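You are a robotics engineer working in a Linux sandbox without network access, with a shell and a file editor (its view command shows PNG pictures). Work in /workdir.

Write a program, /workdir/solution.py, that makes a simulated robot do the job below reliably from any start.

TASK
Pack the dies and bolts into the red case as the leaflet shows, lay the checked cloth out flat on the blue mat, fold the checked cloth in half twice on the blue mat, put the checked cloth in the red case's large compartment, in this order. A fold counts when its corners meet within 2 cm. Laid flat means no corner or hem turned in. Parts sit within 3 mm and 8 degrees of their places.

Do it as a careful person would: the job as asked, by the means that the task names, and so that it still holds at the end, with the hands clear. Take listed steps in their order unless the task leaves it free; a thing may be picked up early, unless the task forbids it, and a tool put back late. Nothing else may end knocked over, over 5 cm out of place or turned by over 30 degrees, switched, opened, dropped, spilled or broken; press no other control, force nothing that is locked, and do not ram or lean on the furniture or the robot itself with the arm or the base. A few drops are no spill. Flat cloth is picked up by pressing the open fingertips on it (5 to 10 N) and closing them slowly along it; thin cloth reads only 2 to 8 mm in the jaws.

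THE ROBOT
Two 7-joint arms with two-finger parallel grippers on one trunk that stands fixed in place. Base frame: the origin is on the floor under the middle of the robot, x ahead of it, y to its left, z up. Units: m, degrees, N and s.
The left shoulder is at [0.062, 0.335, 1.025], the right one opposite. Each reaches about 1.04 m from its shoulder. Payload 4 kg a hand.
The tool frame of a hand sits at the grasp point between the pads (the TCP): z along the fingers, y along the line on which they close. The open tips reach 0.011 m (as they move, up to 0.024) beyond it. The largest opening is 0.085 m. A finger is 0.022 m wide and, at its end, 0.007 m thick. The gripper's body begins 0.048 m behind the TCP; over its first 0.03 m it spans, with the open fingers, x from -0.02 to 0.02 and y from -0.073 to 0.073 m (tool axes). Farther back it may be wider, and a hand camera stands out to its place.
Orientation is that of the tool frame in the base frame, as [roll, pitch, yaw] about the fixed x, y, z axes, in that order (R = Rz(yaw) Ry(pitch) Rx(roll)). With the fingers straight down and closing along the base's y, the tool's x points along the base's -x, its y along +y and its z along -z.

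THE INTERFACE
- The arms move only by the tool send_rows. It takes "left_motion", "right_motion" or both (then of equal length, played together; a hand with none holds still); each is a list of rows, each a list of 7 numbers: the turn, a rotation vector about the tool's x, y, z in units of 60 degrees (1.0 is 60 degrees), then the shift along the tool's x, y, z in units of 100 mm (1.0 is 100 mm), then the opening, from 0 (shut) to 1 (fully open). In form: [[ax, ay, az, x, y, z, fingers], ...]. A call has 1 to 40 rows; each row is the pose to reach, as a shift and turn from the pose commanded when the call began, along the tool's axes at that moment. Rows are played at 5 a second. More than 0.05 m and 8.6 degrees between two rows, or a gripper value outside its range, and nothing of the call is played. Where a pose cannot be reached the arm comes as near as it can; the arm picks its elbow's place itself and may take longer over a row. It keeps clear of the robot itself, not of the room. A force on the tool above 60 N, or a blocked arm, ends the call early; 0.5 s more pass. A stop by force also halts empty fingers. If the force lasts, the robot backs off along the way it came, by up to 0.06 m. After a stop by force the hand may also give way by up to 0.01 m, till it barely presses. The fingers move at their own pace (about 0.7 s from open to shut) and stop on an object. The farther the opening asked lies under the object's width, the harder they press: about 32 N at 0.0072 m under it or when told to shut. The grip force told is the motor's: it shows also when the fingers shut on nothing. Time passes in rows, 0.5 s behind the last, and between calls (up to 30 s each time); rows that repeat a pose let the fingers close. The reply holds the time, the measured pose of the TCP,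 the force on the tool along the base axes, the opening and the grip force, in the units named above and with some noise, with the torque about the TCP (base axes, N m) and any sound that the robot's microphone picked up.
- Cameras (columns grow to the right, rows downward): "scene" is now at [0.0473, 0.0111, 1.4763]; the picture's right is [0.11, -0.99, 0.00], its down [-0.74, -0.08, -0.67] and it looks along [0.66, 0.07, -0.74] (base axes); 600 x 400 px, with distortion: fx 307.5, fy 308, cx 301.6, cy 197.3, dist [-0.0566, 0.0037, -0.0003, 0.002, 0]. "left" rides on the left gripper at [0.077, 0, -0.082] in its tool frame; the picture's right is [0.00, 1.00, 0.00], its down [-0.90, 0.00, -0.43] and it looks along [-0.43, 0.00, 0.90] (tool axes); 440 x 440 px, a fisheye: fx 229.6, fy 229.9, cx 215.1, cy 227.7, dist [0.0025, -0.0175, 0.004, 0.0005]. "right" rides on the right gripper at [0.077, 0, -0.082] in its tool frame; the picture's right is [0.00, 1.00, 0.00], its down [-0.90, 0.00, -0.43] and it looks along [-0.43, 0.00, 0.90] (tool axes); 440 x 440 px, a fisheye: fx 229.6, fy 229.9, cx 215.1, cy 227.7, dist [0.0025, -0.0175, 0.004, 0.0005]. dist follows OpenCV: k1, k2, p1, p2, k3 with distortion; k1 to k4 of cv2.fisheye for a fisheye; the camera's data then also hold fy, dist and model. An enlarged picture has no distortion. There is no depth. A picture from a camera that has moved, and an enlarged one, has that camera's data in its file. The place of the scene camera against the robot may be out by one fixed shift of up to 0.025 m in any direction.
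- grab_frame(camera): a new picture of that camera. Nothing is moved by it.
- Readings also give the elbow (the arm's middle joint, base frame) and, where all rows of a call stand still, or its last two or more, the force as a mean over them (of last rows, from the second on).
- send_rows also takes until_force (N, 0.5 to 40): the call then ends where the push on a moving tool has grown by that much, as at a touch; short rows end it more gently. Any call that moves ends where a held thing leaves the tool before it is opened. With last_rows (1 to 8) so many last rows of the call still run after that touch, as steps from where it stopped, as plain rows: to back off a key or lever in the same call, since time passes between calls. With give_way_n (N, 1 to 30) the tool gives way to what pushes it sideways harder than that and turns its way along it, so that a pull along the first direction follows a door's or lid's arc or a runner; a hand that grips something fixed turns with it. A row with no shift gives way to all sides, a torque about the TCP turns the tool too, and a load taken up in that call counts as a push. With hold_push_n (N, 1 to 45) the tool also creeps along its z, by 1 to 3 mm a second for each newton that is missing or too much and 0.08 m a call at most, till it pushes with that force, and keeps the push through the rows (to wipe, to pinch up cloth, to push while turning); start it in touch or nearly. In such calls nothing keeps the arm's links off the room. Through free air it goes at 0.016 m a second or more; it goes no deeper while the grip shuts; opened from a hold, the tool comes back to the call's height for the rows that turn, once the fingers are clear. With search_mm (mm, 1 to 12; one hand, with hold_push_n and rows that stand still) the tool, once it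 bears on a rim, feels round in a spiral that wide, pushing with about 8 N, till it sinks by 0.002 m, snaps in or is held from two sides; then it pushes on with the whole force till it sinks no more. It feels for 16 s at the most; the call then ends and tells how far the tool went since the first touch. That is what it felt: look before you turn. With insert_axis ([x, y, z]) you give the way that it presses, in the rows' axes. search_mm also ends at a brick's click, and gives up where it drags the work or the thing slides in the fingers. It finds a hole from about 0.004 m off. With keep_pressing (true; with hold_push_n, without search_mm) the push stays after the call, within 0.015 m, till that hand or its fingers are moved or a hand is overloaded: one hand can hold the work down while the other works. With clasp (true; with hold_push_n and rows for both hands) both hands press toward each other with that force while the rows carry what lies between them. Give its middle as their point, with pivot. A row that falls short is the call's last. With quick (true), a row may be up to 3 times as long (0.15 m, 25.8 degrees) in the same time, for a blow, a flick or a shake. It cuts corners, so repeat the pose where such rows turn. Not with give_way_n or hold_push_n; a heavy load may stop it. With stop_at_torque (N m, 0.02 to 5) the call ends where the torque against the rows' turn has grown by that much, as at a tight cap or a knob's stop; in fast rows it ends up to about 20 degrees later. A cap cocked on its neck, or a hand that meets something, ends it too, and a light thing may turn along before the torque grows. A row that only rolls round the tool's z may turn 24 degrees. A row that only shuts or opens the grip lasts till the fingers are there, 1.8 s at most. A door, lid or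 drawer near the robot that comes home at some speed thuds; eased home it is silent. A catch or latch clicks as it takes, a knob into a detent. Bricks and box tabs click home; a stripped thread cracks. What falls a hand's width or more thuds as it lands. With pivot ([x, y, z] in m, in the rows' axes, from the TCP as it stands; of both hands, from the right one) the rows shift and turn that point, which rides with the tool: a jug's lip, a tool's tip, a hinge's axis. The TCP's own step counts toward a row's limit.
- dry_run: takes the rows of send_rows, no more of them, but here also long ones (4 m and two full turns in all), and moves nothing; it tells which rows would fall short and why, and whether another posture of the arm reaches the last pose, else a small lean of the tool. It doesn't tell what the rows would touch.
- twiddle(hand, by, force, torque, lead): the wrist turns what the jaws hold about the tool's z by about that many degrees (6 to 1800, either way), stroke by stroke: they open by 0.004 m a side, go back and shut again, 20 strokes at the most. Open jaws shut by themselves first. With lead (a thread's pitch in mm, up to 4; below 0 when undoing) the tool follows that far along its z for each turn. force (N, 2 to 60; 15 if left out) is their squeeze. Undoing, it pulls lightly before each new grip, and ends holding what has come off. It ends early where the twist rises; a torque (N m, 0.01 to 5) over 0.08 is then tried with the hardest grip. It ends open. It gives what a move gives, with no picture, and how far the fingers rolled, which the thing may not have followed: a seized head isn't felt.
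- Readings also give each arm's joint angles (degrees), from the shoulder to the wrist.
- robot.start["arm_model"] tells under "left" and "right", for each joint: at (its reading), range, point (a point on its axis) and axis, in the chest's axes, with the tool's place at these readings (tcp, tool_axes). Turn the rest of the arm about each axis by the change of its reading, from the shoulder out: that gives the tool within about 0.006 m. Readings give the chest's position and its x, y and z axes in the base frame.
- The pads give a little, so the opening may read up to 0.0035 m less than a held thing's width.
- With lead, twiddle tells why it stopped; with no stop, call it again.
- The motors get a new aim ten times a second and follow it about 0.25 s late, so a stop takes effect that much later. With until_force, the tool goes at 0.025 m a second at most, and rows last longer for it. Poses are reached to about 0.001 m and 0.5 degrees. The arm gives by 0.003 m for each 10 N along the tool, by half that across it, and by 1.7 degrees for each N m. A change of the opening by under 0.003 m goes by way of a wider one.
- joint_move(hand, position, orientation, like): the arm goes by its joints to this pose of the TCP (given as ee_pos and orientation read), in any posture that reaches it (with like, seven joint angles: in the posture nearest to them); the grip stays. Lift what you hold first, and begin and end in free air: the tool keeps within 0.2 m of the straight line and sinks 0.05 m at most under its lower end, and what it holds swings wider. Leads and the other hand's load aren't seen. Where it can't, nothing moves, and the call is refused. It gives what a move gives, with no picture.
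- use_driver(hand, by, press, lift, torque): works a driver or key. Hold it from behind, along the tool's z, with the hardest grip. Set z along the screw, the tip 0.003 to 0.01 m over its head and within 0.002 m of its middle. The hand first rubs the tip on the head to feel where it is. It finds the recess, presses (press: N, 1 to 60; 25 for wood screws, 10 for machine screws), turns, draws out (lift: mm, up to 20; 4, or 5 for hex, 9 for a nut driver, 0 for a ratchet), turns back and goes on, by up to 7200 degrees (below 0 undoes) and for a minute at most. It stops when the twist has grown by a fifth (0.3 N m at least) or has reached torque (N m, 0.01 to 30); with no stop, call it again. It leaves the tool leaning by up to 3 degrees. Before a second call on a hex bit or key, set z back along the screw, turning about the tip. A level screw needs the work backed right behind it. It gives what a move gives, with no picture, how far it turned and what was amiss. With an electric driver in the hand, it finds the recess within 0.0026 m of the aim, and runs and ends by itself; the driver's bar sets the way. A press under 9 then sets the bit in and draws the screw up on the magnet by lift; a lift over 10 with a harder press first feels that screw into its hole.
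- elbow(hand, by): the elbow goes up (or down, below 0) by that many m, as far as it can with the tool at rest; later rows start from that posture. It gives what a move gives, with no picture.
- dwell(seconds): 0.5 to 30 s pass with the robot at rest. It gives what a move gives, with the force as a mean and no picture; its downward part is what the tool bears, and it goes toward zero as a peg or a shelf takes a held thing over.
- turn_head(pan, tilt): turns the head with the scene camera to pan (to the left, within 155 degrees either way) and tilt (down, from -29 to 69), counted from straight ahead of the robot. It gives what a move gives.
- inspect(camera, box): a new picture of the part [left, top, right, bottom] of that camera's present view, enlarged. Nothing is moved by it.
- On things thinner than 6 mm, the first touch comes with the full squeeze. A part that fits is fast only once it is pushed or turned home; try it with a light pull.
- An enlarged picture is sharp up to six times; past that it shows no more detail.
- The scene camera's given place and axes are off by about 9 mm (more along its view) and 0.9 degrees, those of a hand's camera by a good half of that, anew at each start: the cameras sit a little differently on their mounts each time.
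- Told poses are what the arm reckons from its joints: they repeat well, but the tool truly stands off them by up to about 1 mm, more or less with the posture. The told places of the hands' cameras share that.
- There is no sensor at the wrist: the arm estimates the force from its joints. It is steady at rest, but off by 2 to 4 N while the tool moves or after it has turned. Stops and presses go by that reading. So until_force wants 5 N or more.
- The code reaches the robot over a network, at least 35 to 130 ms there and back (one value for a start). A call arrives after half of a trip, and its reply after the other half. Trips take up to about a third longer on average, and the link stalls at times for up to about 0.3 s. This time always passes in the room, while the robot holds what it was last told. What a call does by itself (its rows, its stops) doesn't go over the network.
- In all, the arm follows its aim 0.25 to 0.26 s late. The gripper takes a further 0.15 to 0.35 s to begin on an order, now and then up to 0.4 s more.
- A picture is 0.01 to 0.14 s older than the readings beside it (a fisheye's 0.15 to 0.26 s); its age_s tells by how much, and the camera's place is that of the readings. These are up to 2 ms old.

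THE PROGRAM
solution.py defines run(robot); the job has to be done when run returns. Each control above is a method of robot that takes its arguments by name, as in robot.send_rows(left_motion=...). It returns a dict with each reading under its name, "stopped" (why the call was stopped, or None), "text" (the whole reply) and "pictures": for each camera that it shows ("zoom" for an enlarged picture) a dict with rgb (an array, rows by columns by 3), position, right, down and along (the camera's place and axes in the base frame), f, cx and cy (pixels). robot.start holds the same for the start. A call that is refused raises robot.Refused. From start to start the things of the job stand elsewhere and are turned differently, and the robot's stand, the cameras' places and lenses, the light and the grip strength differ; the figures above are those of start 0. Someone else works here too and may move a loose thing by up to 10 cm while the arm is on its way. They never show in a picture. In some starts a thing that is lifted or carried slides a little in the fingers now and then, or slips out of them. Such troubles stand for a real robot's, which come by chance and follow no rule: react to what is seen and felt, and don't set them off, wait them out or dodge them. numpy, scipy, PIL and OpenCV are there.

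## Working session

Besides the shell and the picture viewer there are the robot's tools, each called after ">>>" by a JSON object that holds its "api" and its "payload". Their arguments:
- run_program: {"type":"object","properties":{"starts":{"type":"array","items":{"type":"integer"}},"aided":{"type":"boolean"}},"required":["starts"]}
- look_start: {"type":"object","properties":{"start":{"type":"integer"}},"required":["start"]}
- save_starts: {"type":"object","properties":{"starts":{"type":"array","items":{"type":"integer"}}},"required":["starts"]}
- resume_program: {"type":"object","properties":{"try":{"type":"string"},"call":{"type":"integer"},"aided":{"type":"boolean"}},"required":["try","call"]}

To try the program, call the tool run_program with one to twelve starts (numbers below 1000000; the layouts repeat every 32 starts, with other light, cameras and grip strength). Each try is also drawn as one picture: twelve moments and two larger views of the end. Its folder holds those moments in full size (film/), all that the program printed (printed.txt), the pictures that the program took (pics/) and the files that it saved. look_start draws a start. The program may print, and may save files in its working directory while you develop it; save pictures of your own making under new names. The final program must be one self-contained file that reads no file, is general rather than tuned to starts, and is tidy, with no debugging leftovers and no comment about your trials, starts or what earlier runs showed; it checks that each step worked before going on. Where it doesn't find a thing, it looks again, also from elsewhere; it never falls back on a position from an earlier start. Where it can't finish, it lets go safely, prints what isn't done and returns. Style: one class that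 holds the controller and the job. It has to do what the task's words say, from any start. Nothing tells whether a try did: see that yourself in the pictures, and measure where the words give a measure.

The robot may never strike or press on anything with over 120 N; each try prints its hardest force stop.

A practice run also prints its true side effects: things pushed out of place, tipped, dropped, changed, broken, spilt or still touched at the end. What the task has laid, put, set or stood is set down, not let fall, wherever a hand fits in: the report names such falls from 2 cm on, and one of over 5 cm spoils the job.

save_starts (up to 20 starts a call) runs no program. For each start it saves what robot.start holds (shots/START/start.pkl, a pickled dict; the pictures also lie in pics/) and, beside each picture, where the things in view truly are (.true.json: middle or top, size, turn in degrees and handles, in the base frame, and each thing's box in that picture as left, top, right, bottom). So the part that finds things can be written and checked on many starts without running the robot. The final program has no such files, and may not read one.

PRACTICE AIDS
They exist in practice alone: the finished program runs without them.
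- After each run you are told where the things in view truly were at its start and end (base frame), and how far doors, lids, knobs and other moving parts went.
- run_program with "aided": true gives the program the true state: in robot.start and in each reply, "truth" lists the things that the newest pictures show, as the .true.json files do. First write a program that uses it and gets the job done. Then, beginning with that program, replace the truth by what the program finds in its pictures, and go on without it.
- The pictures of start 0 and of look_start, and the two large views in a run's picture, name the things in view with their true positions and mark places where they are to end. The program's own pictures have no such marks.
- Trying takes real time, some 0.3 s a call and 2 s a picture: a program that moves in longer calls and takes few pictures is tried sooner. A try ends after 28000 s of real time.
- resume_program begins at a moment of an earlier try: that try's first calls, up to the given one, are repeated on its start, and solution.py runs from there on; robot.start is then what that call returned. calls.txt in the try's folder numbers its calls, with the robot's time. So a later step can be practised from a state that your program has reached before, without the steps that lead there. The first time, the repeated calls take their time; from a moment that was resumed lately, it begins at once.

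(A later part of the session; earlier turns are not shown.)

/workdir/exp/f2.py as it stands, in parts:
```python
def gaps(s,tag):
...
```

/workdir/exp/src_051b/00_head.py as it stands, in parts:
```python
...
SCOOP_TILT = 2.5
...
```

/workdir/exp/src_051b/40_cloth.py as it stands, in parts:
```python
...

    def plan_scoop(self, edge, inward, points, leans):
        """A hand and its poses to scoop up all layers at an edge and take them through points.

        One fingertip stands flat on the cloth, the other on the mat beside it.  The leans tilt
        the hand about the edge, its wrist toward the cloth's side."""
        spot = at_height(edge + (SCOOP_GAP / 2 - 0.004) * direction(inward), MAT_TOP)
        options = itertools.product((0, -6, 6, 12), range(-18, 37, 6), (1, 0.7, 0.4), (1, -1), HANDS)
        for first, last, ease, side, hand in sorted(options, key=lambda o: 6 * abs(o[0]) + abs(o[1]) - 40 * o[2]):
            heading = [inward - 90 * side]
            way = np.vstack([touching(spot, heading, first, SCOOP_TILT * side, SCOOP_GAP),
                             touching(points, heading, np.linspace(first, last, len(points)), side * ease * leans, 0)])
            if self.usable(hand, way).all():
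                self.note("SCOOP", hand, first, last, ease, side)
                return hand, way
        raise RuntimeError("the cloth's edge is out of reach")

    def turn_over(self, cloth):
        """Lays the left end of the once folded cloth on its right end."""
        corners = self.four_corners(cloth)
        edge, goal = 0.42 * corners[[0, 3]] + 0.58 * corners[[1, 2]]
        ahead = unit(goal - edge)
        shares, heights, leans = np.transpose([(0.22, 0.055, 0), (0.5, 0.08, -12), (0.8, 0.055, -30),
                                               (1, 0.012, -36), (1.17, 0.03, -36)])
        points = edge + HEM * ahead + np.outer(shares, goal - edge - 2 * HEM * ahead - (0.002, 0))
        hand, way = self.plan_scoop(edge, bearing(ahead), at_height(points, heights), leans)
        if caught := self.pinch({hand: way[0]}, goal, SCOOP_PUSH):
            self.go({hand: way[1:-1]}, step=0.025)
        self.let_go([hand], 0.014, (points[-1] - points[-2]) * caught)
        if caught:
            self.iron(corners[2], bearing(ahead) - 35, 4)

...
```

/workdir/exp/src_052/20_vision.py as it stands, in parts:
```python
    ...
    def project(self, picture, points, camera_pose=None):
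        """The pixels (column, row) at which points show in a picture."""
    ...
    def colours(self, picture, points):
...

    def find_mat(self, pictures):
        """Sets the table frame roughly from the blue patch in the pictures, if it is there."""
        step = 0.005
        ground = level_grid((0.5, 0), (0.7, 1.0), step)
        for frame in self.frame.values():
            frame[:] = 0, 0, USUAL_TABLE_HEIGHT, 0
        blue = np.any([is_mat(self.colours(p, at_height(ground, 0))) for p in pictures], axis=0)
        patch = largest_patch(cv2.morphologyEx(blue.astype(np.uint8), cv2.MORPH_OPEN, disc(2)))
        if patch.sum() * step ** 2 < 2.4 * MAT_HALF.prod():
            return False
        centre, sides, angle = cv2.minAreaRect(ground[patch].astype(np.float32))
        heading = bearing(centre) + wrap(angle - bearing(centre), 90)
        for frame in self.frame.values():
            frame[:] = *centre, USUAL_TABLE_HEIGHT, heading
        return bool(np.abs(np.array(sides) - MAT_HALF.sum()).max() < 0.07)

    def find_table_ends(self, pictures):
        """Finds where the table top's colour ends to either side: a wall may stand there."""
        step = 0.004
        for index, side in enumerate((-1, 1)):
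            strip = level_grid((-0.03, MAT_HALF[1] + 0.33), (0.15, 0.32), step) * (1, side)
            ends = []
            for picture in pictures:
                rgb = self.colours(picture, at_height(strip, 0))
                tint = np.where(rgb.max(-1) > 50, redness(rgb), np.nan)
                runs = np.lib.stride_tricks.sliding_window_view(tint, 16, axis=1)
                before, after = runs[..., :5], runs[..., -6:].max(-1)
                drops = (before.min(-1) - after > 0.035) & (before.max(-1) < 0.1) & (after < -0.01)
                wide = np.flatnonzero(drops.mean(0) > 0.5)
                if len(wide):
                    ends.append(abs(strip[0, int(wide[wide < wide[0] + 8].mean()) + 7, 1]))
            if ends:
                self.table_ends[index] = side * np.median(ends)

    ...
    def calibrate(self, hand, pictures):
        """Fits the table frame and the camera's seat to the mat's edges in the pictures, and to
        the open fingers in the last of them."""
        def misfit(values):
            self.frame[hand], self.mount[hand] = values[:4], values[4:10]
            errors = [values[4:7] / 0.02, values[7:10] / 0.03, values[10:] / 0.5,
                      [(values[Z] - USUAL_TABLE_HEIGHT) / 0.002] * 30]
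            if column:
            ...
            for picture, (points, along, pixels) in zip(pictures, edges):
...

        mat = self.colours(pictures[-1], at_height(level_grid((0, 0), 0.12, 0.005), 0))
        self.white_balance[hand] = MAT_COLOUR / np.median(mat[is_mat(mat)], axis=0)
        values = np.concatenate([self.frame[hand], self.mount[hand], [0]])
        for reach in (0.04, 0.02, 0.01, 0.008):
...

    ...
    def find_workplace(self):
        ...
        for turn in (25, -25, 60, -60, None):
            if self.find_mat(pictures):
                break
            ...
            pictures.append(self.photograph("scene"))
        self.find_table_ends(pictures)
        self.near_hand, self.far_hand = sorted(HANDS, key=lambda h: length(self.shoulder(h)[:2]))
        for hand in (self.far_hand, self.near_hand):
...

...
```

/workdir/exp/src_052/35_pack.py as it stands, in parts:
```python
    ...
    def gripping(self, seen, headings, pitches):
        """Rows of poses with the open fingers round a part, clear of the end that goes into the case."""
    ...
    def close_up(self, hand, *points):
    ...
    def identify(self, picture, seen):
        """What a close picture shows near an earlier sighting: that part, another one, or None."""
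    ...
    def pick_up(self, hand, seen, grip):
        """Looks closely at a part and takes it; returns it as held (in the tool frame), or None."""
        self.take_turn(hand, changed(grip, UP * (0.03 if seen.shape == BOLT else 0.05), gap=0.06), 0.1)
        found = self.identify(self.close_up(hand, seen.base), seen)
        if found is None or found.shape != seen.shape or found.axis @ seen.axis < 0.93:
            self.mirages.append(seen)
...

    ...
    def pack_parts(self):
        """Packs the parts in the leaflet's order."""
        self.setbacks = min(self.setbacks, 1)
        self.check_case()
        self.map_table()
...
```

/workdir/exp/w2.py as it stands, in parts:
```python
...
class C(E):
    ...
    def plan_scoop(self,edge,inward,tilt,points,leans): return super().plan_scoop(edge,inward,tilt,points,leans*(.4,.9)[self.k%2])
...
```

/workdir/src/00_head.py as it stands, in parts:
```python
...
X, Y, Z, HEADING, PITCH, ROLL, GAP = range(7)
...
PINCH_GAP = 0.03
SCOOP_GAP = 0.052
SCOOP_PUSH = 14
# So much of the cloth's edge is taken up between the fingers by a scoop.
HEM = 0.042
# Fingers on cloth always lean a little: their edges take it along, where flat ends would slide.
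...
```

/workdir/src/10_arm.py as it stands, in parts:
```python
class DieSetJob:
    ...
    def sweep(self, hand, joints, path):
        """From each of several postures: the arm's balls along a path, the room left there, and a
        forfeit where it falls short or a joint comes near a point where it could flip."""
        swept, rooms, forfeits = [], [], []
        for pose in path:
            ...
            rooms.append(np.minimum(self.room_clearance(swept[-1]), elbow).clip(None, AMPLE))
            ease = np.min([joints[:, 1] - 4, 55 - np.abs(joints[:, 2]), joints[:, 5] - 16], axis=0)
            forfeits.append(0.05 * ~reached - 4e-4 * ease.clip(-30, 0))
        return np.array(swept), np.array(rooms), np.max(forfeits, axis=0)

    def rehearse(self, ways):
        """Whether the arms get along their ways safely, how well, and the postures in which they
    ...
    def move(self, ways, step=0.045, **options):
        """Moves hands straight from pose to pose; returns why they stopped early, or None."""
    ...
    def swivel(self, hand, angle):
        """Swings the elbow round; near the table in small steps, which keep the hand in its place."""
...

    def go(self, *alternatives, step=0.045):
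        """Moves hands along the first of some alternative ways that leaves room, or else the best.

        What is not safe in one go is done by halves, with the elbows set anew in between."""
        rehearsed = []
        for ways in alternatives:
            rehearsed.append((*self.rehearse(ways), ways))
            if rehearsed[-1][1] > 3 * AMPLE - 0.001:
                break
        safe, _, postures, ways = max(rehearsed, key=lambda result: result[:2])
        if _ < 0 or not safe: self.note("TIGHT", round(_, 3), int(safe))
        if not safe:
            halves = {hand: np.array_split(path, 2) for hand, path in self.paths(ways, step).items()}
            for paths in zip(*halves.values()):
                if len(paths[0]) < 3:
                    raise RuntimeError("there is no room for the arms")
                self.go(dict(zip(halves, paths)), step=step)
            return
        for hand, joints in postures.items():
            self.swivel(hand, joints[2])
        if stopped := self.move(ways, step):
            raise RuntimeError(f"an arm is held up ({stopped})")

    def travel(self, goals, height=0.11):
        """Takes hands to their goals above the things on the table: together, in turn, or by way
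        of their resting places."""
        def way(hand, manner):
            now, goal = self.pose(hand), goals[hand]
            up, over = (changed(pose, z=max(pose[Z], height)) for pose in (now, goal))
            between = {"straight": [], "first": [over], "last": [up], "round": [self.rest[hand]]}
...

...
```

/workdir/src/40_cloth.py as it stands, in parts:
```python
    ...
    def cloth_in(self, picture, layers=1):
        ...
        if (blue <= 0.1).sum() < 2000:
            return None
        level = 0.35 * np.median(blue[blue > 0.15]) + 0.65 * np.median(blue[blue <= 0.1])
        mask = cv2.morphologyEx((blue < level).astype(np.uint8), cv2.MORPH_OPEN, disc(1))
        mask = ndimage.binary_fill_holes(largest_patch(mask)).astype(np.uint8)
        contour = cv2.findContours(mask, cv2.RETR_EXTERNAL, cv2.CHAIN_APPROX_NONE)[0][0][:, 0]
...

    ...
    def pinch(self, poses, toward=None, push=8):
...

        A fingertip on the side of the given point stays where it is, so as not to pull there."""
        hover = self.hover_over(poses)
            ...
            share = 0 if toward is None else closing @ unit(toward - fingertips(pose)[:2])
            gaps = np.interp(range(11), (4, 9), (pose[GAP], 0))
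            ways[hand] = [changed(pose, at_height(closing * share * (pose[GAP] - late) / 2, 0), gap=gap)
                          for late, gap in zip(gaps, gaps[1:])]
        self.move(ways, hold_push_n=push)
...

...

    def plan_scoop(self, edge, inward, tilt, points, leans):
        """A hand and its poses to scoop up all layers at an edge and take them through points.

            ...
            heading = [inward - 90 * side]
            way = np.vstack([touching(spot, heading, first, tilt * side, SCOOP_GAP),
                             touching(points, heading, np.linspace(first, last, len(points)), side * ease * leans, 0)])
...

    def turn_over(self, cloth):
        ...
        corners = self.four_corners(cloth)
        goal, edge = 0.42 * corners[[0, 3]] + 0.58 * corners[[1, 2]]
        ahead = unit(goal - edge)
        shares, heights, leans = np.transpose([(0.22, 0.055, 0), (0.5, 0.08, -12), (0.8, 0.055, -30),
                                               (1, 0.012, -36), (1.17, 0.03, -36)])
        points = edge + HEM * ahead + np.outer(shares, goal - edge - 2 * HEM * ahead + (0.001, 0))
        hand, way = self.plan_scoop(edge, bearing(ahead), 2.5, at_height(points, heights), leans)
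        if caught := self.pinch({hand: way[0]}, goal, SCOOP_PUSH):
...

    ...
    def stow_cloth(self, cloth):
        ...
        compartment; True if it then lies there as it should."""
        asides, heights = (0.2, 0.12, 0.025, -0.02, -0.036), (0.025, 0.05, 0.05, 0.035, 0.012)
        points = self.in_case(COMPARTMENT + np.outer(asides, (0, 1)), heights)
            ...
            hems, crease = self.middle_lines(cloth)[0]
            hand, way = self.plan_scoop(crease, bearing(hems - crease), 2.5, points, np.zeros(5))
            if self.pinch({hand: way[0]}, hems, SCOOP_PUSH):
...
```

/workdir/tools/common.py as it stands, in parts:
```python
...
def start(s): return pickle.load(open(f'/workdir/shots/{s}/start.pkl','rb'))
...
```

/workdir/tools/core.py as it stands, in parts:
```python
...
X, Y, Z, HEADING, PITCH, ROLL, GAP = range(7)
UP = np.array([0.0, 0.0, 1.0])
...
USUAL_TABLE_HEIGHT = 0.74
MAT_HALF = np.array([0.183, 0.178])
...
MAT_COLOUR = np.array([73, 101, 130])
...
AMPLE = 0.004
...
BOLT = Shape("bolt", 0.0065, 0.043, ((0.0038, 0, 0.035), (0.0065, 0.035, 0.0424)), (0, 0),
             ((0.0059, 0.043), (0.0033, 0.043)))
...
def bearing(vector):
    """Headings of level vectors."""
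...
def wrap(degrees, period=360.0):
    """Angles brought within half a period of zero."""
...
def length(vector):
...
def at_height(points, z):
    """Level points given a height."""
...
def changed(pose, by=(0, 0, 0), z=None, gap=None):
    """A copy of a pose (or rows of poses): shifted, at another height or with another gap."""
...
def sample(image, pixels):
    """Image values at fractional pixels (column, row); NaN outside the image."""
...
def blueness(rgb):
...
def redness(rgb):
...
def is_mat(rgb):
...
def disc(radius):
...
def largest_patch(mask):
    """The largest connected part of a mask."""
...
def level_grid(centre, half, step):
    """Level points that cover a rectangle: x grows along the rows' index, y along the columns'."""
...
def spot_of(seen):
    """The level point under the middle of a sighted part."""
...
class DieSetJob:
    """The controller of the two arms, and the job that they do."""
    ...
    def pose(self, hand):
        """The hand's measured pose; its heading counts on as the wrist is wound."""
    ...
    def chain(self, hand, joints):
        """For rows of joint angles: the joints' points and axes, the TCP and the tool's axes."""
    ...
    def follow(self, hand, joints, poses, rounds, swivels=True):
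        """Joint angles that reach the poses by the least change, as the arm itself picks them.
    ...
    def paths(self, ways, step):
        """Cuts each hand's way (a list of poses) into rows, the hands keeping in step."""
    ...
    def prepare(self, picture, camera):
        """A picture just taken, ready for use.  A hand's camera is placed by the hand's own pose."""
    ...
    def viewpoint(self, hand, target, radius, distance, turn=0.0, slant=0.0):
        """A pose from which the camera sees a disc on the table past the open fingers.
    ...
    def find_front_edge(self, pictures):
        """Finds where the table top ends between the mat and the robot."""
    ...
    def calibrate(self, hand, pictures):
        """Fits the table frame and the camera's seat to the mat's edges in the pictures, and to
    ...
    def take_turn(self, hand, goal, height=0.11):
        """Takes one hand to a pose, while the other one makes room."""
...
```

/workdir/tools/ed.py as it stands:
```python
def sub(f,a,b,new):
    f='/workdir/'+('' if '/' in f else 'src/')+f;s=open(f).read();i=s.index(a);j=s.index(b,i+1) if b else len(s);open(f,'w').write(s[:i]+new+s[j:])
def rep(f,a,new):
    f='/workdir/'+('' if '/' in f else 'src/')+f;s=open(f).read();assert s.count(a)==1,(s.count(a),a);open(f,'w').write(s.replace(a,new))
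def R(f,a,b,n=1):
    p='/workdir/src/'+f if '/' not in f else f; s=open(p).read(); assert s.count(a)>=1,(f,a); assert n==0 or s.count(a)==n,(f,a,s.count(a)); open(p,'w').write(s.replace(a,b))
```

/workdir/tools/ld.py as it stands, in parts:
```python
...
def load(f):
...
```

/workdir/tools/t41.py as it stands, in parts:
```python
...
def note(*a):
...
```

View /workdir/view/a.png

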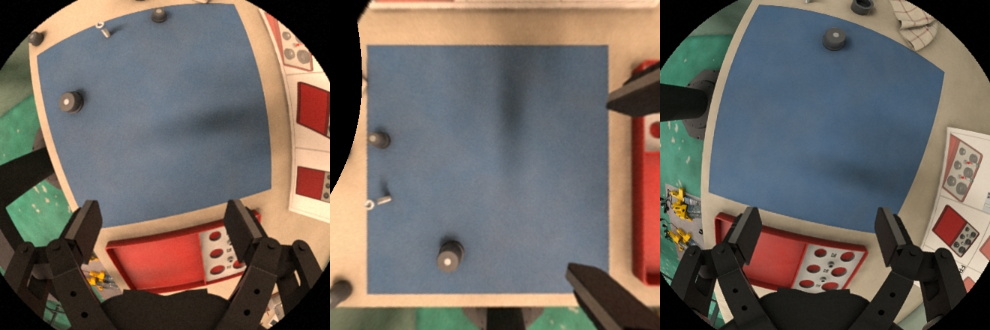

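```bash
cd /workdir/tools; cp -r ../src ../exp/src_054; cat > e1.py <<'E'
from ed import *
sub('20_vision.py','    def find_mat(self, pictures):','    def find_table_ends','''    def find_mat(self, pictures, tint):
        """Sets the table frame roughly from the blue patch in the pictures, if it is there.

        The tint makes up for a colour cast."""
        step = 0.005
        ground = level_grid((0.5, 0), (0.7, 1.0), step)
        for frame in self.frame.values():
            frame[:] = 0, 0, USUAL_TABLE_HEIGHT, 0
        blue = np.any([is_mat(self.colours(picture, at_height(ground, 0)) * (1 - tint, 1, 1 + tint))
                       for picture in pictures], axis=0)
        patch = largest_patch(cv2.morphologyEx(blue.astype(np.uint8), cv2.MORPH_OPEN, disc(2)))
        if patch.sum() * step ** 2 < 2.4 * MAT_HALF.prod():
            return False
        centre, sides, angle = cv2.minAreaRect(ground[patch].astype(np.float32))
        heading = bearing(centre) + wrap(angle - bearing(centre), 90)
        for frame in self.frame.values():
            frame[:] = *centre, USUAL_TABLE_HEIGHT, heading
        return bool(np.abs(np.array(sides) - MAT_HALF.sum()).max() < 0.07)

    def balance(self, picture):
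        """Sets a camera's white balance by the mat, if enough of that shows in its picture."""
        points = at_height(level_grid((0, 0), 0.12, 0.005).reshape(-1, 2), 0)
        rgb = np.nan_to_num(sample(picture["rgb"], self.project(picture, points)))
        blue = np.where(rgb.max(1) > 50, blueness(rgb), -1)
        mat = rgb[blue > max(np.percentile(blue, 85) - 0.08, 0)]
        if len(mat) > len(points) / 5:
            self.white_balance[picture["camera"]] = MAT_COLOUR / np.median(mat, axis=0)

''')
R('20_vision.py','''        mat = self.colours(pictures[-1], at_height(level_grid((0, 0), 0.12, 0.005), 0))
        self.white_balance[hand] = MAT_COLOUR / np.median(mat[is_mat(mat)], axis=0)
''','''        self.balance(pictures[-1])
''')
R('20_vision.py','            if self.find_mat(pictures):','            if any(self.find_mat(pictures, tint) for tint in (0, 0.1, -0.1, 0.18)):')
R('20_vision.py','''        self.find_table_ends(pictures)
        self.near''','''        for picture in pictures:
            self.balance(picture)
        self.find_table_ends(pictures)
        self.near''')
E
python3 e1.py; cd ..; python3 tools/build.py >/dev/null; cat tools/build.py | head -20; cd tools; cat > t49.py <<'E'
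from ld import *
import types
seen={}
for f in sorted(glob.glob('/workdir/shots/*/start.pkl')+glob.glob('/workdir/runs/*/start.pkl')):
    seen[int(re.search(r'(\d+)/start.pkl',f)[1])]=f
bad=0; N=0
for n,f in sorted(seen.items()):
    st=pickle.load(open(f,'rb'))
    if 'pictures' not in st or len(st['pictures'])<3: continue
    out=[]
    for cam,cast in ((None,0),('scene',.13),('scene',-.13),('left',.13),('left',-.13)):
        pics={k:dict(v,rgb=(np.asarray(v['rgb'],float)*((1+cast,1,1-cast) if k==cam else 1)).clip(0,255)) for k,v in st['pictures'].items()}
        s=DieSetJob(types.SimpleNamespace(start=dict(st,pictures=pics))); P=list(s.first_pictures.values())
        t=next((t for t in (0,.1,-.1,.18) if s.find_mat(P,t)),None)
        for p in P: s.balance(p)
        votes=0
        for p in P:
            s.table_ends=[-np.inf,np.inf]; s.find_table_ends([p]); votes+=abs(s.table_ends[1]-.443)<.025
        s.table_ends=[-np.inf,np.inf]; s.find_table_ends(P)
        if cam is None: f0=s.frame['left'].copy()
        ok=t is not None and abs(s.table_ends[1]-.443)<.025 and length(s.frame['left'][:2]-f0[:2])<.015 and s.table_ends[0]<-.6
        if not ok or cam is None and (votes<2 or t): out.append((cam,cast,t,np.round(s.table_ends,3).tolist(),int(votes),(s.frame['left']-f0).round(3).tolist()))
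    N+=1
    if out: bad+=1; bad<16 and print(n,*out[:2])
print(N,bad)
E
python3 t49.py
```

```text
import sys,glob
src=''.join(open(f).read() for f in sorted(glob.glob('/workdir/src/*.py')))
open('/workdir/tools/core.py','w').write(src)
for f in sys.argv[1:]: src+='\n'+open(f).read()
open('/workdir/solution.py','w').write(src)
1 (None, 0, 0, [-inf, 0.428], 1, [0.0, 0.0, 0.0, 0.0])
2 (None, 0, 0, [-inf, 0.424], 1, [0.0, 0.0, 0.0, 0.0])
8 ('left', -0.13, 0, [-inf, 0.416], 0, [0.0, 0.015, 0.0, -0.0])
16 (None, 0, 0, [-inf, 0.436], 1, [0.0, 0.0, 0.0, 0.0])
19 (None, 0, 0, [-inf, 0.412], 1, [0.0, 0.0, 0.0, 0.0]) ('scene', 0.13, 0, [-inf, 0.416], 1, [-0.0, -0.002, 0.0, -0.988])
31 (None, 0, 0, [-inf, 0.416], 1, [0.0, 0.0, 0.0, 0.0]) ('scene', 0.13, 0, [-inf, 0.416], 1, [-0.003, -0.0, 0.0, -0.0])
33 (None, 0, 0, [-inf, 0.424], 1, [0.0, 0.0, 0.0, 0.0])
65 (None, 0, 0, [-inf, 0.432], 1, [0.0, 0.0, 0.0, 0.0])
68 ('left', 0.13, 0, [-inf, 0.416], 1, [0.0, 0.005, 0.0, -0.0])
96 (None, 0, 0, [-inf, 0.412], 0, [0.0, 0.0, 0.0, 0.0]) ('scene', 0.13, 0, [-inf, 0.412], 0, [0.0, 0.0, 0.0, 0.0])
105 (None, 0, 0, [-inf, 0.432], 1, [0.0, 0.0, 0.0, 0.0])
108 ('left', -0.13, 0, [-inf, 0.432], 2, [0.015, -0.005, 0.0, 0.0])
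116 (None, 0, 0, [-inf, 0.418], 1, [0.0, 0.0, 0.0, 0.0]) ('scene', -0.13, 0, [-inf, 0.416], 1, [0.0, 0.002, 0.0, -0.0])
121 ('scene', -0.13, 0, [-inf, 0.44], 3, [0.023, -0.014, 0.0, 0.881])
128 (None, 0, 0, [-inf, 0.42], 1, [0.0, 0.0, 0.0, 0.0])
116 28
```

```bash
cd /workdir/tools; sed -i 's/-.443)<.025/-.433)<.035/g; s/<.015 and/<.03 and/; s/(votes<2 or t)/(votes<1 or t)/' t49.py; python3 t49.py; cat > t47.py <<'E'
from ld import *
for n in (402,426,389):
    d=f'/workdir/runs/054_start{n}'; fs=sorted(glob.glob(d+'/p*.pkl')); s,_=load(fs[2]); st=pickle.load(open(d+'/start.pkl','rb'))
    V=[load(f)[1] for f in fs[:3]]; h=V[0]['camera']; r=s.readings; s.readings=st; V=[s.prepare(st['pictures'][h],h)]+V; s.readings=r; s.chance=np.random.default_rng(0)
    e=s.calibrate(h,V); s.find_table_ends(V); s.find_front_edge(V)
    col=lambda c,hf:np.nanmedian(np.vstack([s.colours(v,at_height(level_grid(c,hf,.003),0)).reshape(-1,3) for v in V[1:]]),0)
    tb,cs=col((.205,0),(.01,.1)),col((-.06,-.29),.04)
    print(n,len(e),np.median(abs(e)).round(2),s.frame[h],s.white_balance[h],s.table_ends[1],s.front_edge,'table',tb.round(),blueness(tb).round(2),redness(tb).round(2),'case',cs.round(),redness(cs).round(2))
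E
python3 t47.py
```

```text
19 ('scene', -0.13, 0, [-inf, 0.444], 3, [0.003, -0.03, 0.0, -0.988])
116 1
402 670 0.14 [0.6966 0.0588 0.7399 0.0499] [0.6569 0.8379 0.9887] 0.4360000000000002 -0.20499999999999993 table [149. 148. 129.] -0.07 0.0 case [148.  67.  63.] 0.36
426 688 0.14 [0.6963 0.0607 0.7398 0.0716] [0.9542 1.0349 1.1023] 0.4340000000000002 -0.20499999999999993 table [168. 164. 143.] -0.08 0.01 case [178.  70.  64.] 0.42
389 627 0.11 [  0.5015  -0.484    0.74   -44.7651] [1.2314 1.1336 1.0393] 0.4260000000000002 -0.20299999999999993 table [192. 180. 156.] -0.1 0.03 case [159.  56.  50.] 0.45
```

```bash
cd /workdir/tools; cat > e2.py <<'E'
from ed import *
f='40_cloth.py'
R(f,'''            gaps = np.interp(range(11), (4, 9), (pose[GAP], 0))
            ways[hand] = [changed(pose, at_height(closing * share * (pose[GAP] - late) / 2, 0), gap=gap)
                          for late, gap in zip(gaps, gaps[1:])]''','''            gaps = np.interp(range(11), (3, 8), (pose[GAP], 0))
            ways[hand] = [changed(pose, at_height(closing * share * (pose[GAP] - coming) / 2, 0), gap=gap)
                          for gap, coming in itertools.pairwise(gaps)]''')
R(f,'''so as not to pull there."""''','''so as not to pull there;
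        for that the hand, being slower than the fingers, runs one row ahead of them."""''')
R(f,'def plan_scoop(self, edge, inward, tilt, points, leans):','def plan_scoop(self, edge, inward, points, leans):')
R(f,'first, tilt * side, SCOOP_GAP','first, SCOOP_TILT * side, SCOOP_GAP')
R(f,'0.42 * corners[[0, 3]] + 0.58 * corners[[1, 2]]','0.48 * corners[[0, 3]] + 0.52 * corners[[1, 2]]')
R(f,'''(0.5, 0.08, -12), (0.8, 0.055, -30),
                                               (1, 0.012, -36), (1.17, 0.03, -36)])''','''(0.5, 0.08, -5), (0.8, 0.055, -12),
                                               (1, 0.012, -14), (1.16, 0.03, -14)])''')
R(f,' - 2 * HEM * ahead + (0.001, 0))',' - 2 * HEM * ahead)')
R(f,'bearing(ahead), 2.5, at_height','bearing(ahead), at_height')
R(f,'bearing(hems - crease), 2.5, points','bearing(hems - crease), points')
R(f,'(0.2, 0.12, 0.025, -0.02, -0.036)','(0.192, 0.112, 0.017, -0.028, -0.044)')
R('00_head.py','SCOOP_GAP = 0.052\n','SCOOP_GAP = 0.044\nSCOOP_TILT = 3.6\n')
R('00_head.py','HEM = 0.042','HEM = 0.037')
E
python3 e2.py; sed -i '/def plan_scoop/d' ../exp/w2.py; grep -n "def spot_of" -A4 ../src/07_shapes.py; cat t41.py rp.py; python3 jl.py 054_432 296 301 230;  python3 jl.py 054_391 398 403 330
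```

```text
3:def spot_of(seen):
4-    """The level point under the middle of a sighted part."""
5-    return (seen.base + seen.axis * seen.shape.height / 2)[:2]
6-
7-
from rp import *
s,p,f=replay(sys.argv[1],int(sys.argv[2]))
c=s.cloth_in(p)
sw=s.sweep; last={}
def sweep(hand,joints,path):
    r=sw(hand,joints,path); J=[];j=joints
    for pose in path:
        j,ok=s.follow(hand,j,np.tile(pose,(len(j),1)),3); J.append(j)
    last[hand]=(np.array(J),r[1],np.array(path)); return r
s.sweep=sweep
def note(*a):
    print(*a)
    if a[0]=='TIGHT':
        for h,(J,m,path) in last.items():
            b=m.min(0).argmax(); i=m[:,b].argmin()
            print('  ',h,m.min(0).round(3),'best',b,'at',i,len(J),J[i,b].round(),path[i].round(2))
s.note=note
try: s.spread_once(c,.03)
except RuntimeError as e: print(e)
print(s.arm_model['left']['range'])
"""replay a step from a saved picture state on the kinematic fake: rp.py 052_277 111"""
from ld import *
from fake import Fake
def replay(run,n):
    r,st=run.split('_'); s,p=load(f'/workdir/runs/{r}_start{st}/p{n:03d}.pkl')
    f=Fake.__new__(Fake); f.k=s; f.r=s.readings; f.true=s.frame['left']; f.worst=f.worst2=1; f.t=0; f.swings=0; f.short=0; f.bad=[]
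    s.frame['right']=s.frame['left']; s.robot=f
    return s,p,f
296 874s j l -127 262 196|35 26 -11 w85.3 ey0.29 j-4,20,-13,113,33,24,-67 
297 877s s l 84 134 55|31 60 -1 w60.5 ey-0.02 j48,68,35,82,70,24,-134 r -314 -515 200|0 0 0 w85.3 ey-0.48 j-50,16,-35,113,11,54,9 
298 CLOSE  bolt [0.0904 0.1472 0.0058] [0.632  0.768  0.1041] [0.19, 0.28]
298 TRUE  [([0.086, -0.325, 0.025], 0), ([-0.071, -0.047, 0.007], 85)]
298 TIGHT  -0.017 0
299 883s s l -310 274 203|0 1 1 w85.3 ey0.38 j-50,19,-62,116,22,56,-23 r -313 -517 199|0 0 0 w85.3 ey-0.48 j-50,16,-35,113,11,54,9 {'the left upper arm leant on something, up to 34 N': '', 
300 886s j l -310 275 203|0 0 1 w85.3 ey0.29 j-13,10,-15,117,4,53,-4 {'the left upper arm leant on something, up to 38 N': '', 
301 889s s l 64 207 225|-39 13 2 w85.3 ey0.3 j-4,52,-20,44,12,74,29 r -313 -515 200|0 0 0 w85.3 ey-0.48 j-50,16,-35,113,11,54,9 
398 1033s s l -95 58 28|89 12 0 w1.5 ey0.09 j32,57,11,69,2,59,-116 r 89 61 29|59 43 -1 w1.5 ey-0.33 j10,80,-48,46,32,29,28 
399 1034s s l -95 59 34|89 12 0 w1.5 ey0.09 j32,56,12,69,2,60,-116 r 84 63 30|59 42 0 w1.5 ey-0.33 j10,80,-48,46,32,30,28 
399 PINCH  True [0.0015, 0.0015]
399 CARRY  [[89, 0, 0], [66, 12, 0], [42, 12, 0], [19, 36, 0], [-5, 24, 0]] [[59, 36, 0], [36, 36, 0], [12, 36, 0], [-11, 24, 0], [-35, 12, 0]]
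399 TIGHT  -0.039 1
400 1038s j r 84 63 30|59 42 0 w1.5 ey-0.3 j14,76,-30,47,1,28,44 
401 1046s s l -159 91 306|-5 24 0 w1.5 ey0.38 j-24,34,-80,95,55,68,-62 r -166 -87 306|-35 12 0 w1.5 ey-0.21 j53,34,27,64,-3,81,-65 
402 1047s s l -160 100 307|-5 24 0 w1.5 ey0.38 j-26,34,-81,95,55,68,-61 r -166 -96 306|-34 12 0 w1.5 ey-0.21 j52,33,26,65,-3,80,-64 stopped in row 5 (left hand): the force on the tool changed by as much as was asked; the commanded pose now li
402 SPAN  0.19733372338587887 [0.0015, 0.0015]
402 CARRY  [[-5, 12, 0], [-5, 36, 12], [-5, 36, 12], [-5, 24, 0], [-20, 24, 0]] [[-35, 12, 0], [-35, 12, 0], [-35, 12, 0], [-35, 24, 12], [-20, 36, 0]]
403 1050s j l -159 99 307|-5 24 0 w1.5 ey0.33 j-18,22,-59,96,38,56,-48 
```

```bash
cd /workdir/tools; sed -n 299,300p ../runs/054_start432/calls.txt | cut -c1-200; grep -l "leant" ../runs/*/log.txt | sed 's/.*runs.//; s/.log.txt//' | paste -sd' '; cat > t50.py <<'E'
from ld import *
def pred(run,n,j0,way):
    s,p=load(sorted(f for f in glob.glob(f'/workdir/runs/054_start{run}/p*.pkl') if int(f[-7:-4])<=n)[-1])
    way=np.array(way,float)*(.001,.001,.001,1,1,1,.001); s.pose=lambda h:way[0]
    j=np.array([j0],float)
    for i,pose in enumerate(s.paths({'left':way[1:]},.045)['left']):
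        j,ok=s.follow('left',j,pose[None],3)
        if i%2==0: print((pose[:6]*(1000,1000,1000,1,1,1)).round().astype(int),j[0].round().astype(int),int(ok[0]),s.chain('left',j)[0][0,3,1].round(2))
    print(j.round())
pred(432,298,[48,68,35,82,70,24,-134],[(84,134,55,31,60,0,60),(84,134,110,31,60,0,60),(-314,283,200,0,0,0,85)])
pred(391,399,[32,56,12,69,2,60,-116],[(-95,59,34,89,12,0,0),(-140,10,305,89,0,0,0),(-159,91,306,-5,24,0,0)])
E
python3 t50.py
```

```text
299 883.1 s send_rows
300 886.1 s joint_move
015_start0 015_start1 015_start17 015_start8 025_start11 031_start64 031_start65 031_start84 032_start100 032_start105 051_start144 051_start158 054_start391 054_start432
[ 84 134  82  31  60   0] [  47   65   33   82   68   28 -129] 1 -0.0
[ 44 149 119  28  54   0] [  46   54   32   92   70   22 -124] 1 0.03
[-35 179 137  22  42   0] [  38   39   23  107   69   15 -109] 1 0.11
[-115  209  155   16   30    0] [ 14  26  -2 114  50  21 -76] 1 0.23
[-195  238  173    9   18    0] [-12  19 -25 116  28  32 -42] 1 0.31
[-274  268  191    3    6    0] [-29  15 -35 116  13  46 -17] 1 0.33
[[-34.  13. -37. 116.  10.  53.  -9.]]
[-101   52   73   89   10    0] [  32   53   11   69    1   63 -115] 1 0.1
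[-114   38  150   89    7    0] [  32   45    9   68    0   70 -114] 1 0.12
[-127   24  228   89    3    0] [  31   40    8   64   -2   78 -114] 1 0.14
[-140   10  305   89    0    0] [  31   36    7   56   -4   88 -114] 1 0.15
[-143   22  305   75    4    0] [  31   35    5   57    0   88 -101] 1 0.15
[-146   35  305   60    7    0] [ 31  33   3  61   5  85 -89] 1 0.16
[-149   47  305   46   11    0] [ 31  30   1  68  10  80 -77] 1 0.17
[-152   60  306   31   15    0] [ 30  25  -1  76  14  73 -66] 1 0.19
[-155   72  306   17   18    0] [ 27  21  -4  84  17  64 -54] 1 0.21
[-158   85  306    2   22    0] [ 22  16  -7  92  16  54 -38] 1 0.23
[[ 18.  14.  -9.  96.  14.  49. -29.]]
```

```bash
cd /workdir/tools; cat > t51.py <<'E'
import glob,re,sys,numpy as np
R={0:[],1:[]}
for run in sys.argv[1:]:
  for f in glob.glob(f'/workdir/runs/{run}_*/log.txt'):
    t=0; prev=0
    for l in open(f):
        if '] TIGHT' in l: t=1
        m=re.search(r' l\[.*? e\[\s*(\S+)\s+(\S+)\s.*?j\[(.*?)\]',l)
        if m:
            j3=int(m[3].split(',')[2])
            if 'send_rows' in l: R[t].append((float(m[2]),prev,j3,int(re.search(r"left_motion': (\d+)",l)[1]),f.split('/')[3][-3:],l.split()[0][1:]))
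            prev=j3
        if 'send_rows' in l: t=0
for t in R: print(t,len(R[t]),sorted(R[t])[::-1][:9])
E
python3 t51.py 052 054
```

```text
0 4763 [(0.38, -80, -81, 11, '391', '402'), (0.36, -6, -9, 5, '426', '165'), (0.36, -9, -9, 2, '426', '166'), (0.35, -3, -6, 4, '426', '164'), (0.35, -67, -68, 11, '436', '330'), (0.34, 45, -8, 28, '391', '295'), (0.34, 31, -31, 15, '432', '431'), (0.34, 1, -2, 5, '432', '79'), (0.34, -2, -2, 2, '432', '80')]
1 38 [(0.38, 35, -62, 12, '432', '299'), (0.38, 12, -80, 27, '391', '401'), (0.35, 8, -67, 27, '436', '329'), (0.32, -36, -50, 4, '237', '156'), (0.3, 25, -37, 29, '388', '509'), (0.29, 6, -38, 28, '426', '374'), (0.28, -21, -30, 4, '290', '62'), (0.28, -31, -39, 8, '237', '123'), (0.27, -25, -36, 7, '237', '155')]
```

```bash
cd /workdir/tools; cat > e3.py <<'E'
from ed import *
f='10_arm.py'
sub(f,'    def go(self','    def travel','''    def go(self, *alternatives, step=0.045):
        """Moves hands along the first of some alternative ways that leaves room, or else the best.

        What is not safe in one go is done by halves, and what is tight by short legs, with the
        elbows set anew in between."""
        rehearsed = []
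        for ways in alternatives:
            rehearsed.append((*self.rehearse(ways), ways))
            if rehearsed[-1][1] > 3 * AMPLE - 0.001:
                break
        safe, merit, postures, ways = max(rehearsed, key=lambda result: result[:2])
        if merit < AMPLE or not safe: self.note("TIGHT", round(merit, 3), int(safe))
        paths = self.paths(ways, step)
        count = max(map(len, paths.values()))
        if not safe and count < 6:
            raise RuntimeError("there is no room for the arms")
        cut = count // 2 if not safe else 4 if merit < AMPLE and count > 7 else count
        leg = {hand: path[:cut] for hand, path in paths.items()}
        if safe:
            for hand, joints in postures.items():
                self.swivel(hand, joints[2])
            if stopped := self.move(leg, step):
                raise RuntimeError(f"an arm is held up ({stopped})")
        else:
            self.go(leg, step=step)
        if cut < count:
            self.go({hand: path[cut:] for hand, path in paths.items()}, step=step)

''')
R(f,'''falls short or a joint comes near a point where it could flip."""
        swept, rooms, forfeits = [], [], []''','''falls short, its elbow drifts far, or a joint comes near to flipping."""
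        swept, rooms, forfeits, first = [], [], [], joints''')
R(f,'''            ease = np.min([joints[:, 1] - 4, 55 - np.abs(joints[:, 2]), joints[:, 5] - 16], axis=0)
''','''            ease = np.min([joints[:, 1] - 4, joints[:, 5] - 16, 55 - np.abs(joints[:, 2]),
                           35 - np.abs(joints - first)[:, 2]], axis=0)
''')
f='35_pack.py'
sub(f,'''        self.take_turn(hand, changed(grip, UP * (0.03''','''        if found is None or''','''        over = changed(grip, UP * (0.03 if seen.shape == BOLT else 0.05), gap=0.06)
        grazing = grip[PITCH] < -10
        self.take_turn(hand, self.viewpoint(hand, spot_of(seen), 0.04, 0.2, 0, 10) if grazing else over, 0.1)
        found = self.identify(self.close_up(hand, at_height(spot_of(seen), seen.base[Z])), seen)
''')
R(f,'''            return None
        grip = self.gripping(found''','''            return None
        if grazing:
            self.take_turn(hand, over, 0.1)
        grip = self.gripping(found''')
R(f,'''        self.setbacks = min(self.setbacks, 1)
''','''        self.setbacks, self.mirages = min(self.setbacks, 1), []
''')
E
python3 e3.py; cd ..; python3 tools/build.py; cd tools; grep -n "def hold_choices" -A16 ../src/40_cloth.py; cat t36.py | head -40; grep -h "TROUBLE" ../runs/054_*/log.txt | cut -d']' -f2 | cut -c1-70 | sort | uniq -c | sort -rn | head; grep -n "TROUBLE" ../runs/054_start38[59]/log.txt | cut -c1-120
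```

```text
160:    def hold_choices(self, hand, point, heading, pitch):
161-        """Poses that hold the cloth at a point, the less turned from the given angles the better."""
162-        turns, pitches, rolls = combinations(np.arange(-120, 121, 15), np.arange(-24, 66, 12),
163-                                             np.arange(-48, 49, 12)).T
164-        poses = touching(point, heading + turns, pitches, rolls, 0)
165-        poses[:, Z] += 0.008 * np.abs(np.sin(np.radians(rolls)))
166-        costs = (2 * turns ** 2 + (pitches - pitch) ** 2 + (1.2 if point[Z] > 0.005 else 100) * rolls ** 2) / 50
167-        unwound = np.abs(poses[:, HEADING] - self.outward(hand, point)) < 150
168-        return self.cheapest(hand, poses[unwound], costs[unwound])
169-
170-    def pair_up(self, choices, margin=0.016):
171-        """The cheapest poses, one from each hand's choices, that keep the arms apart."""
172-        if not all(len(poses) for poses, _ in choices.values()):
173-            return None, np.inf
174-        if len(choices) == 1:
175-            (hand, (poses, costs)), = choices.items()
176-            return {hand: poses[0]}, costs[0]
# offline kinematics of the parts stage
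from t1 import *
import sys
def parts(n):
    f,j=ready(n); j.case=np.array([-.005,-.305,0,0]); j.packer=j.nearest_hand(j.in_case((.09,0))); notes=[]
    j.note=lambda *a:notes.append('%s%s'%(a[0],[float(x) for x in a[1:]])) if a[0]=='TIGHT' else notes.append(a[0]) if 'no plan' in a[0] else 0
    tt=lambda p:j.to_table('left',p,np.eye(3))[0]
    for t in truth(n):
        sh=[s for s in SHAPES if s.name in t['name'] and 'centre' in t and 'case' not in t['name']]
        if sh:
            c=tt(t['centre'])[:2]; ax=UP if t['tilt']<30 else j.resting_axes(sh[0])[5]
            j.loose.append(Sighting(sh[0],j.resting_bases(sh[0],ax,c),ax,1))
        if t['name']=='checked cloth': j.heap=level_grid(tt(t['centre']),.04,.01).reshape(-1,2)
    j.identify=lambda p,s:s; j.check_hold=lambda h,s:s; j.fit_case=lambda *a:.6; j.is_seated=lambda *a:True; j.holds=lambda *a:True; j.close_up=j.enlarge=lambda *a:0
    j.check_case=lambda:j.look_twice(j.in_case((.09,0))[:2],.11)
    uf=j.unflip; j.unflip=lambda h:(notes.append('unflip'),uf(h))
    return f,j,notes
for n in map(int,sys.argv[1:] if __name__=='__main__' else []):
    f,j,notes=parts(n); t0=time.time(); k=0; print(n,len(j.loose),end=' ')
    try:
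        j.check_case(); [j.look_twice(s,.15) for s in SEARCH_SPOTS[:3]]
        for seat in SEATS:
            while seat not in j.packed and (c:=[s for s in j.loose if s.shape==seat.shape]) and k<16: j.move_on(c[0],seat); k+=1; j.setbacks+=1
        j.retreat()
    except RuntimeError as e: notes.append('<<%s>>'%e)
    print('moves',k,'packed',len(j.packed),'%ds cpu%d room%d arms%d sw%d short%d flip%d'%(f.t,time.time()-t0,1e3*f.worst,1e3*f.worst2,f.swings,f.short,f.flip),*notes,flush=True)
      8  TROUBLE no plan bolt inf
      7  TROUBLE the right camera's pictures of the mat do not agree
      6  TROUBLE an arm is held up (the arm keeps falling short)
      5  TROUBLE forced
      2  TROUBLE the bolt does not go into its place
../runs/054_start385/log.txt:487:[327 817s 2111r] TROUBLE an arm is held up (the arm keeps falling short)
../runs/054_start385/log.txt:667:[438 1102s 2940r] TROUBLE an arm is held up (the arm keeps falling short)
../runs/054_start385/log.txt:716:[470 1194s 3231r] TROUBLE an arm is held up (the arm keeps falling short)
../runs/054_start385/log.txt:788:[518 1310s 3504r] TROUBLE an arm is held up (the arm keeps falling short)
../runs/054_start389/log.txt:469:[312 755s 1937r] TROUBLE an arm is held up (the arm keeps falling short)
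../runs/054_start389/log.txt:584:[382 950s 2456r] TROUBLE an arm is held up (the arm keeps falling short)
```

```bash
cd /workdir/tools; python3 jl.py 054_385 313 321 210 | grep -v "^31[34] .*s s"; python3 jl.py 054_389 301 305 210; grep -h "^\[30[45] " ../runs/054_start389/log.txt | sed 's/.*\] //' | cut -c1-500;  grep -h "PAIR\|TROUBLE\|] CLOTH\|SMOOTH\|TRAIL" ../runs/054_start385/log.txt | sed 's/\[array.*//; s/\[\[.*//; s/^\[\([0-9]*\) [^]]*\]/\1/; s/\(\.[0-9][0-9][0-9]\)[0-9]*/\1/g' | cut -c1-28 | paste -sd'|'
```

```text
313 PINCH  True [0.002, 0.002]
313 CARRY  [[4, 0, 0], [-20, -12, 0], [-43, -12, 0], [-67, -12, 0], [-90, -24, 12]] [[4, 48, 0], [-20, 36, 24], [-43, 12, 36], [-67, -24, 36], [-105, -24, 24]]
315 797s s l 60 -123 309|-90 -24 12 w2.5 ey-0.01 j0,42,-1,50,26,96,47 r -138 -116 310|-105 -24 24 w2.0 ey-0.18 j66,45,32,52,-40,60,-102 stopped in row 5 (right hand): the force on the tool changed by as much as was asked; the commanded pose now l
315 SPAN  0.19207682168217044 [0.0025, 0.002]
315 CARRY  [[-90, -24, 24], [-90, -12, 12], [-90, -24, 12], [-90, -12, 0], [-90, -12, 0]] [[-90, -24, 24], [-90, -24, 24], [-90, -24, 24], [-90, -24, 24], [15, 36, 0]]
315 TIGHT  -0.043 1
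316 800s j l 60 -124 309|-90 -24 12 w2.0 ey0. j-5,43,-14,50,34,98,44 
317 801s j r -138 -116 310|-105 -24 24 w2.0 ey-0.22 j60,43,15,51,-25,56,-109 
318 807s s l 60 108 45|-90 -12 0 w2.0 ey0.15 j-39,46,-15,95,31,49,50 r -132 104 50|-72 -13 20 w2.0 ey-0.12 j69,85,12,3,-23,71,-96 {'right hand out of reach, approached as far as the arm can': 'row 24 (row 24: joint 4 at its end (1 is at the
319 808s s l 59 109 44|-90 -12 0 w2.0 ey0.15 j-39,46,-15,95,31,49,50 r -133 104 49|-71 -13 20 w2.0 ey-0.12 j69,85,13,2,-24,72,-95 {'right hand out of reach, approached as far as the arm can': 'row 1 (row 1: joint 4 at its end (1 is at the s
320 810s s l 59 108 44|-90 -12 0 w2.0 ey0.15 j-39,46,-16,95,30,49,51 r -134 103 49|-70 -12 20 w2.0 ey-0.12 j69,85,13,3,-24,72,-93 {'right hand out of reach, approached as far as the arm can': 'row 1 (row 1: joint 4 at its end (1 is at the s
321 811s s l 58 108 44|-90 -12 0 w2.0 ey0.15 j-39,46,-16,95,30,49,51 r -134 103 50|-69 -12 20 w2.0 ey-0.12 j69,84,13,4,-24,71,-93 {'right hand out of reach, approached as far as the arm can': 'row 1 (row 1: joint 4 at its end (1 is at the s
301 738s s l -120 114 310|106 -23 -24 w2.1 ey0.21 j56,47,13,44,-24,60,-110 r 42 123 310|91 -24 -13 w1.5 ey0.03 j11,42,20,50,13,94,53 
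302 740s s l -137 115 309|106 -24 -24 w2.1 ey0.21 j57,43,13,51,-24,56,-109 r 60 123 308|91 -24 -12 w1.5 ey0.03 j9,45,19,45,12,96,55 stopped in row 7 (left hand): the force on the tool changed by as much as was asked; the commanded pose now li
302 SPAN  0.19014638889088578 [0.0021, 0.0015]
302 CARRY  [[106, -24, -24], [91, -24, -24], [91, -24, -24], [91, -24, -24], [1, 36, 0]] [[91, -24, -24], [91, -12, -12], [91, -24, -12], [91, -12, 0], [76, 36, 0]]
302 TIGHT  -0.038 1
303 746s s l -133 -106 48|72 -11 -19 w2.1 ey0.11 j68,85,11,2,-21,73,-95 r 60 -112 45|88 -1 -1 w1.5 ey-0.14 j-32,42,4,98,-3,40,79 {'left hand out of reach, approached as far as the arm can': 'row 24 (row 24: joint 4 at its end (1 is at the 
304 748s s l -134 -105 47|71 -11 -19 w2.1 ey0.11 j68,85,11,2,-20,73,-95 r 58 -113 45|87 1 0 w1.5 ey-0.15 j-33,42,3,98,-4,40,80 {'left hand out of reach, approached as far as the arm can': 'row 1 (row 1: joint 4 at its end (1 is at the sh
305 749s s l -135 -105 47|70 -10 -19 w2.1 ey0.11 j68,85,11,2,-20,73,-94 r 58 -113 44|87 1 0 w1.5 ey-0.15 j-34,42,2,98,-4,39,81 {'left hand out of reach, approached as far as the arm can': 'row 1 (row 1: joint 4 at its end (1 is at the sh
 {'left hand out of reach, approached as far as the arm can': 'row 1 (row 1: joint 4 at its end (1 is at the shoulder); short by 0.003 m and 4.0 degrees)'}
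 {'left hand out of reach, approached as far as the arm can': 'row 1 (row 1: joint 4 at its end (1 is at the shoulder); short by 0.004 m and 3.0 degrees)'}
176 CLOTH None |178 TRAIL [0.107 0.29 ]|185 CLOTH 0.022 |185 PAIR 0.882 214.906 0 |192 CLOTH 0.021 |192 PAIR 0.782 224.168 0 |212 CLOTH 0.046 |212 PAIR 0.995 435.459 0 |224 CLOTH 0.068 |232 CLOTH 0.034 |243 CLOTH 0.017 |256 CLOTH 0 |258 CLOTH None |268 TRAIL [-0.063 -0.3  ]|275 CLOTH 0.030 |275 PAIR 1.0 220.459 0 |287 CLOTH 0.044 |287 PAIR 0.885 462.859 0 |298 CLOTH 0.061 |298 SMOOTH 24.0 [-0.015  0.0|304 CLOTH 0.064 |304 SMOOTH 24.0 [-0.015  0.0|310 CLOTH 0.064 |310 PAIR 1.0 402.253 0 |327 TROUBLE an arm is held u|336 CLOTH 0.060 |336 SMOOTH inf [ 0.056 -0.01|336 PAIR 0.7 447.434 0 |346 CLOTH 0.065 |346 SMOOTH 36.278 [0.004  0.|352 CLOTH 0.068 |352 SMOOTH 39.900 [0.004 0.0|358 CLOTH 0.068 |366 CLOTH 0.034 |377 CLOTH 0.018 |382 CLOTH 0.018 |395 CLOTH 0 |397 CLOTH None |407 TRAIL [-0.063 -0.32 ]|414 CLOTH 0.035 |414 PAIR 0.864 212.674 0 |423 CLOTH 0.044 |423 PAIR 0.7 403.594 0 |438 TROUBLE an arm is held u|446 CLOTH 0.051 |446 PAIR 0.960 415.923 0 |455 CLOTH 0.053 |455 PAIR 1.0 412.245 0 |470 TROUBLE an arm is held u|478 CLOTH 0.057 |478 SMOOTH 33.6 [0.003 0.015|484 CLOTH 0.063 |484 SMOOTH 28.800 [-0.029 -0|490 CLOTH 0.066 |490 SMOOTH 26.719 [ 0.024 -0|496 CLOTH 0.066 |496 SMOOTH 34.812 [-0.004  0|502 CLOTH 0.067 |502 PAIR 1.0 409.041 0 |518 TROUBLE an arm is held u|527 CLOTH 0.061 |527 SMOOTH 24.0 [ 0.009 -0.0|533 CLOTH 0.066 |533 SMOOTH inf [0.044 0.014 |533 SMOOTH 39.470 [0.021 0.0|539 CLOTH 0.068 |539 SMOOTH 28.800 [-0.002 -0|545 CLOTH 0.067 |545 SMOOTH 40.806 [0.020 0.0|551 CLOTH 0.068 |551 PAIR 1.0 395.135 0 
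```

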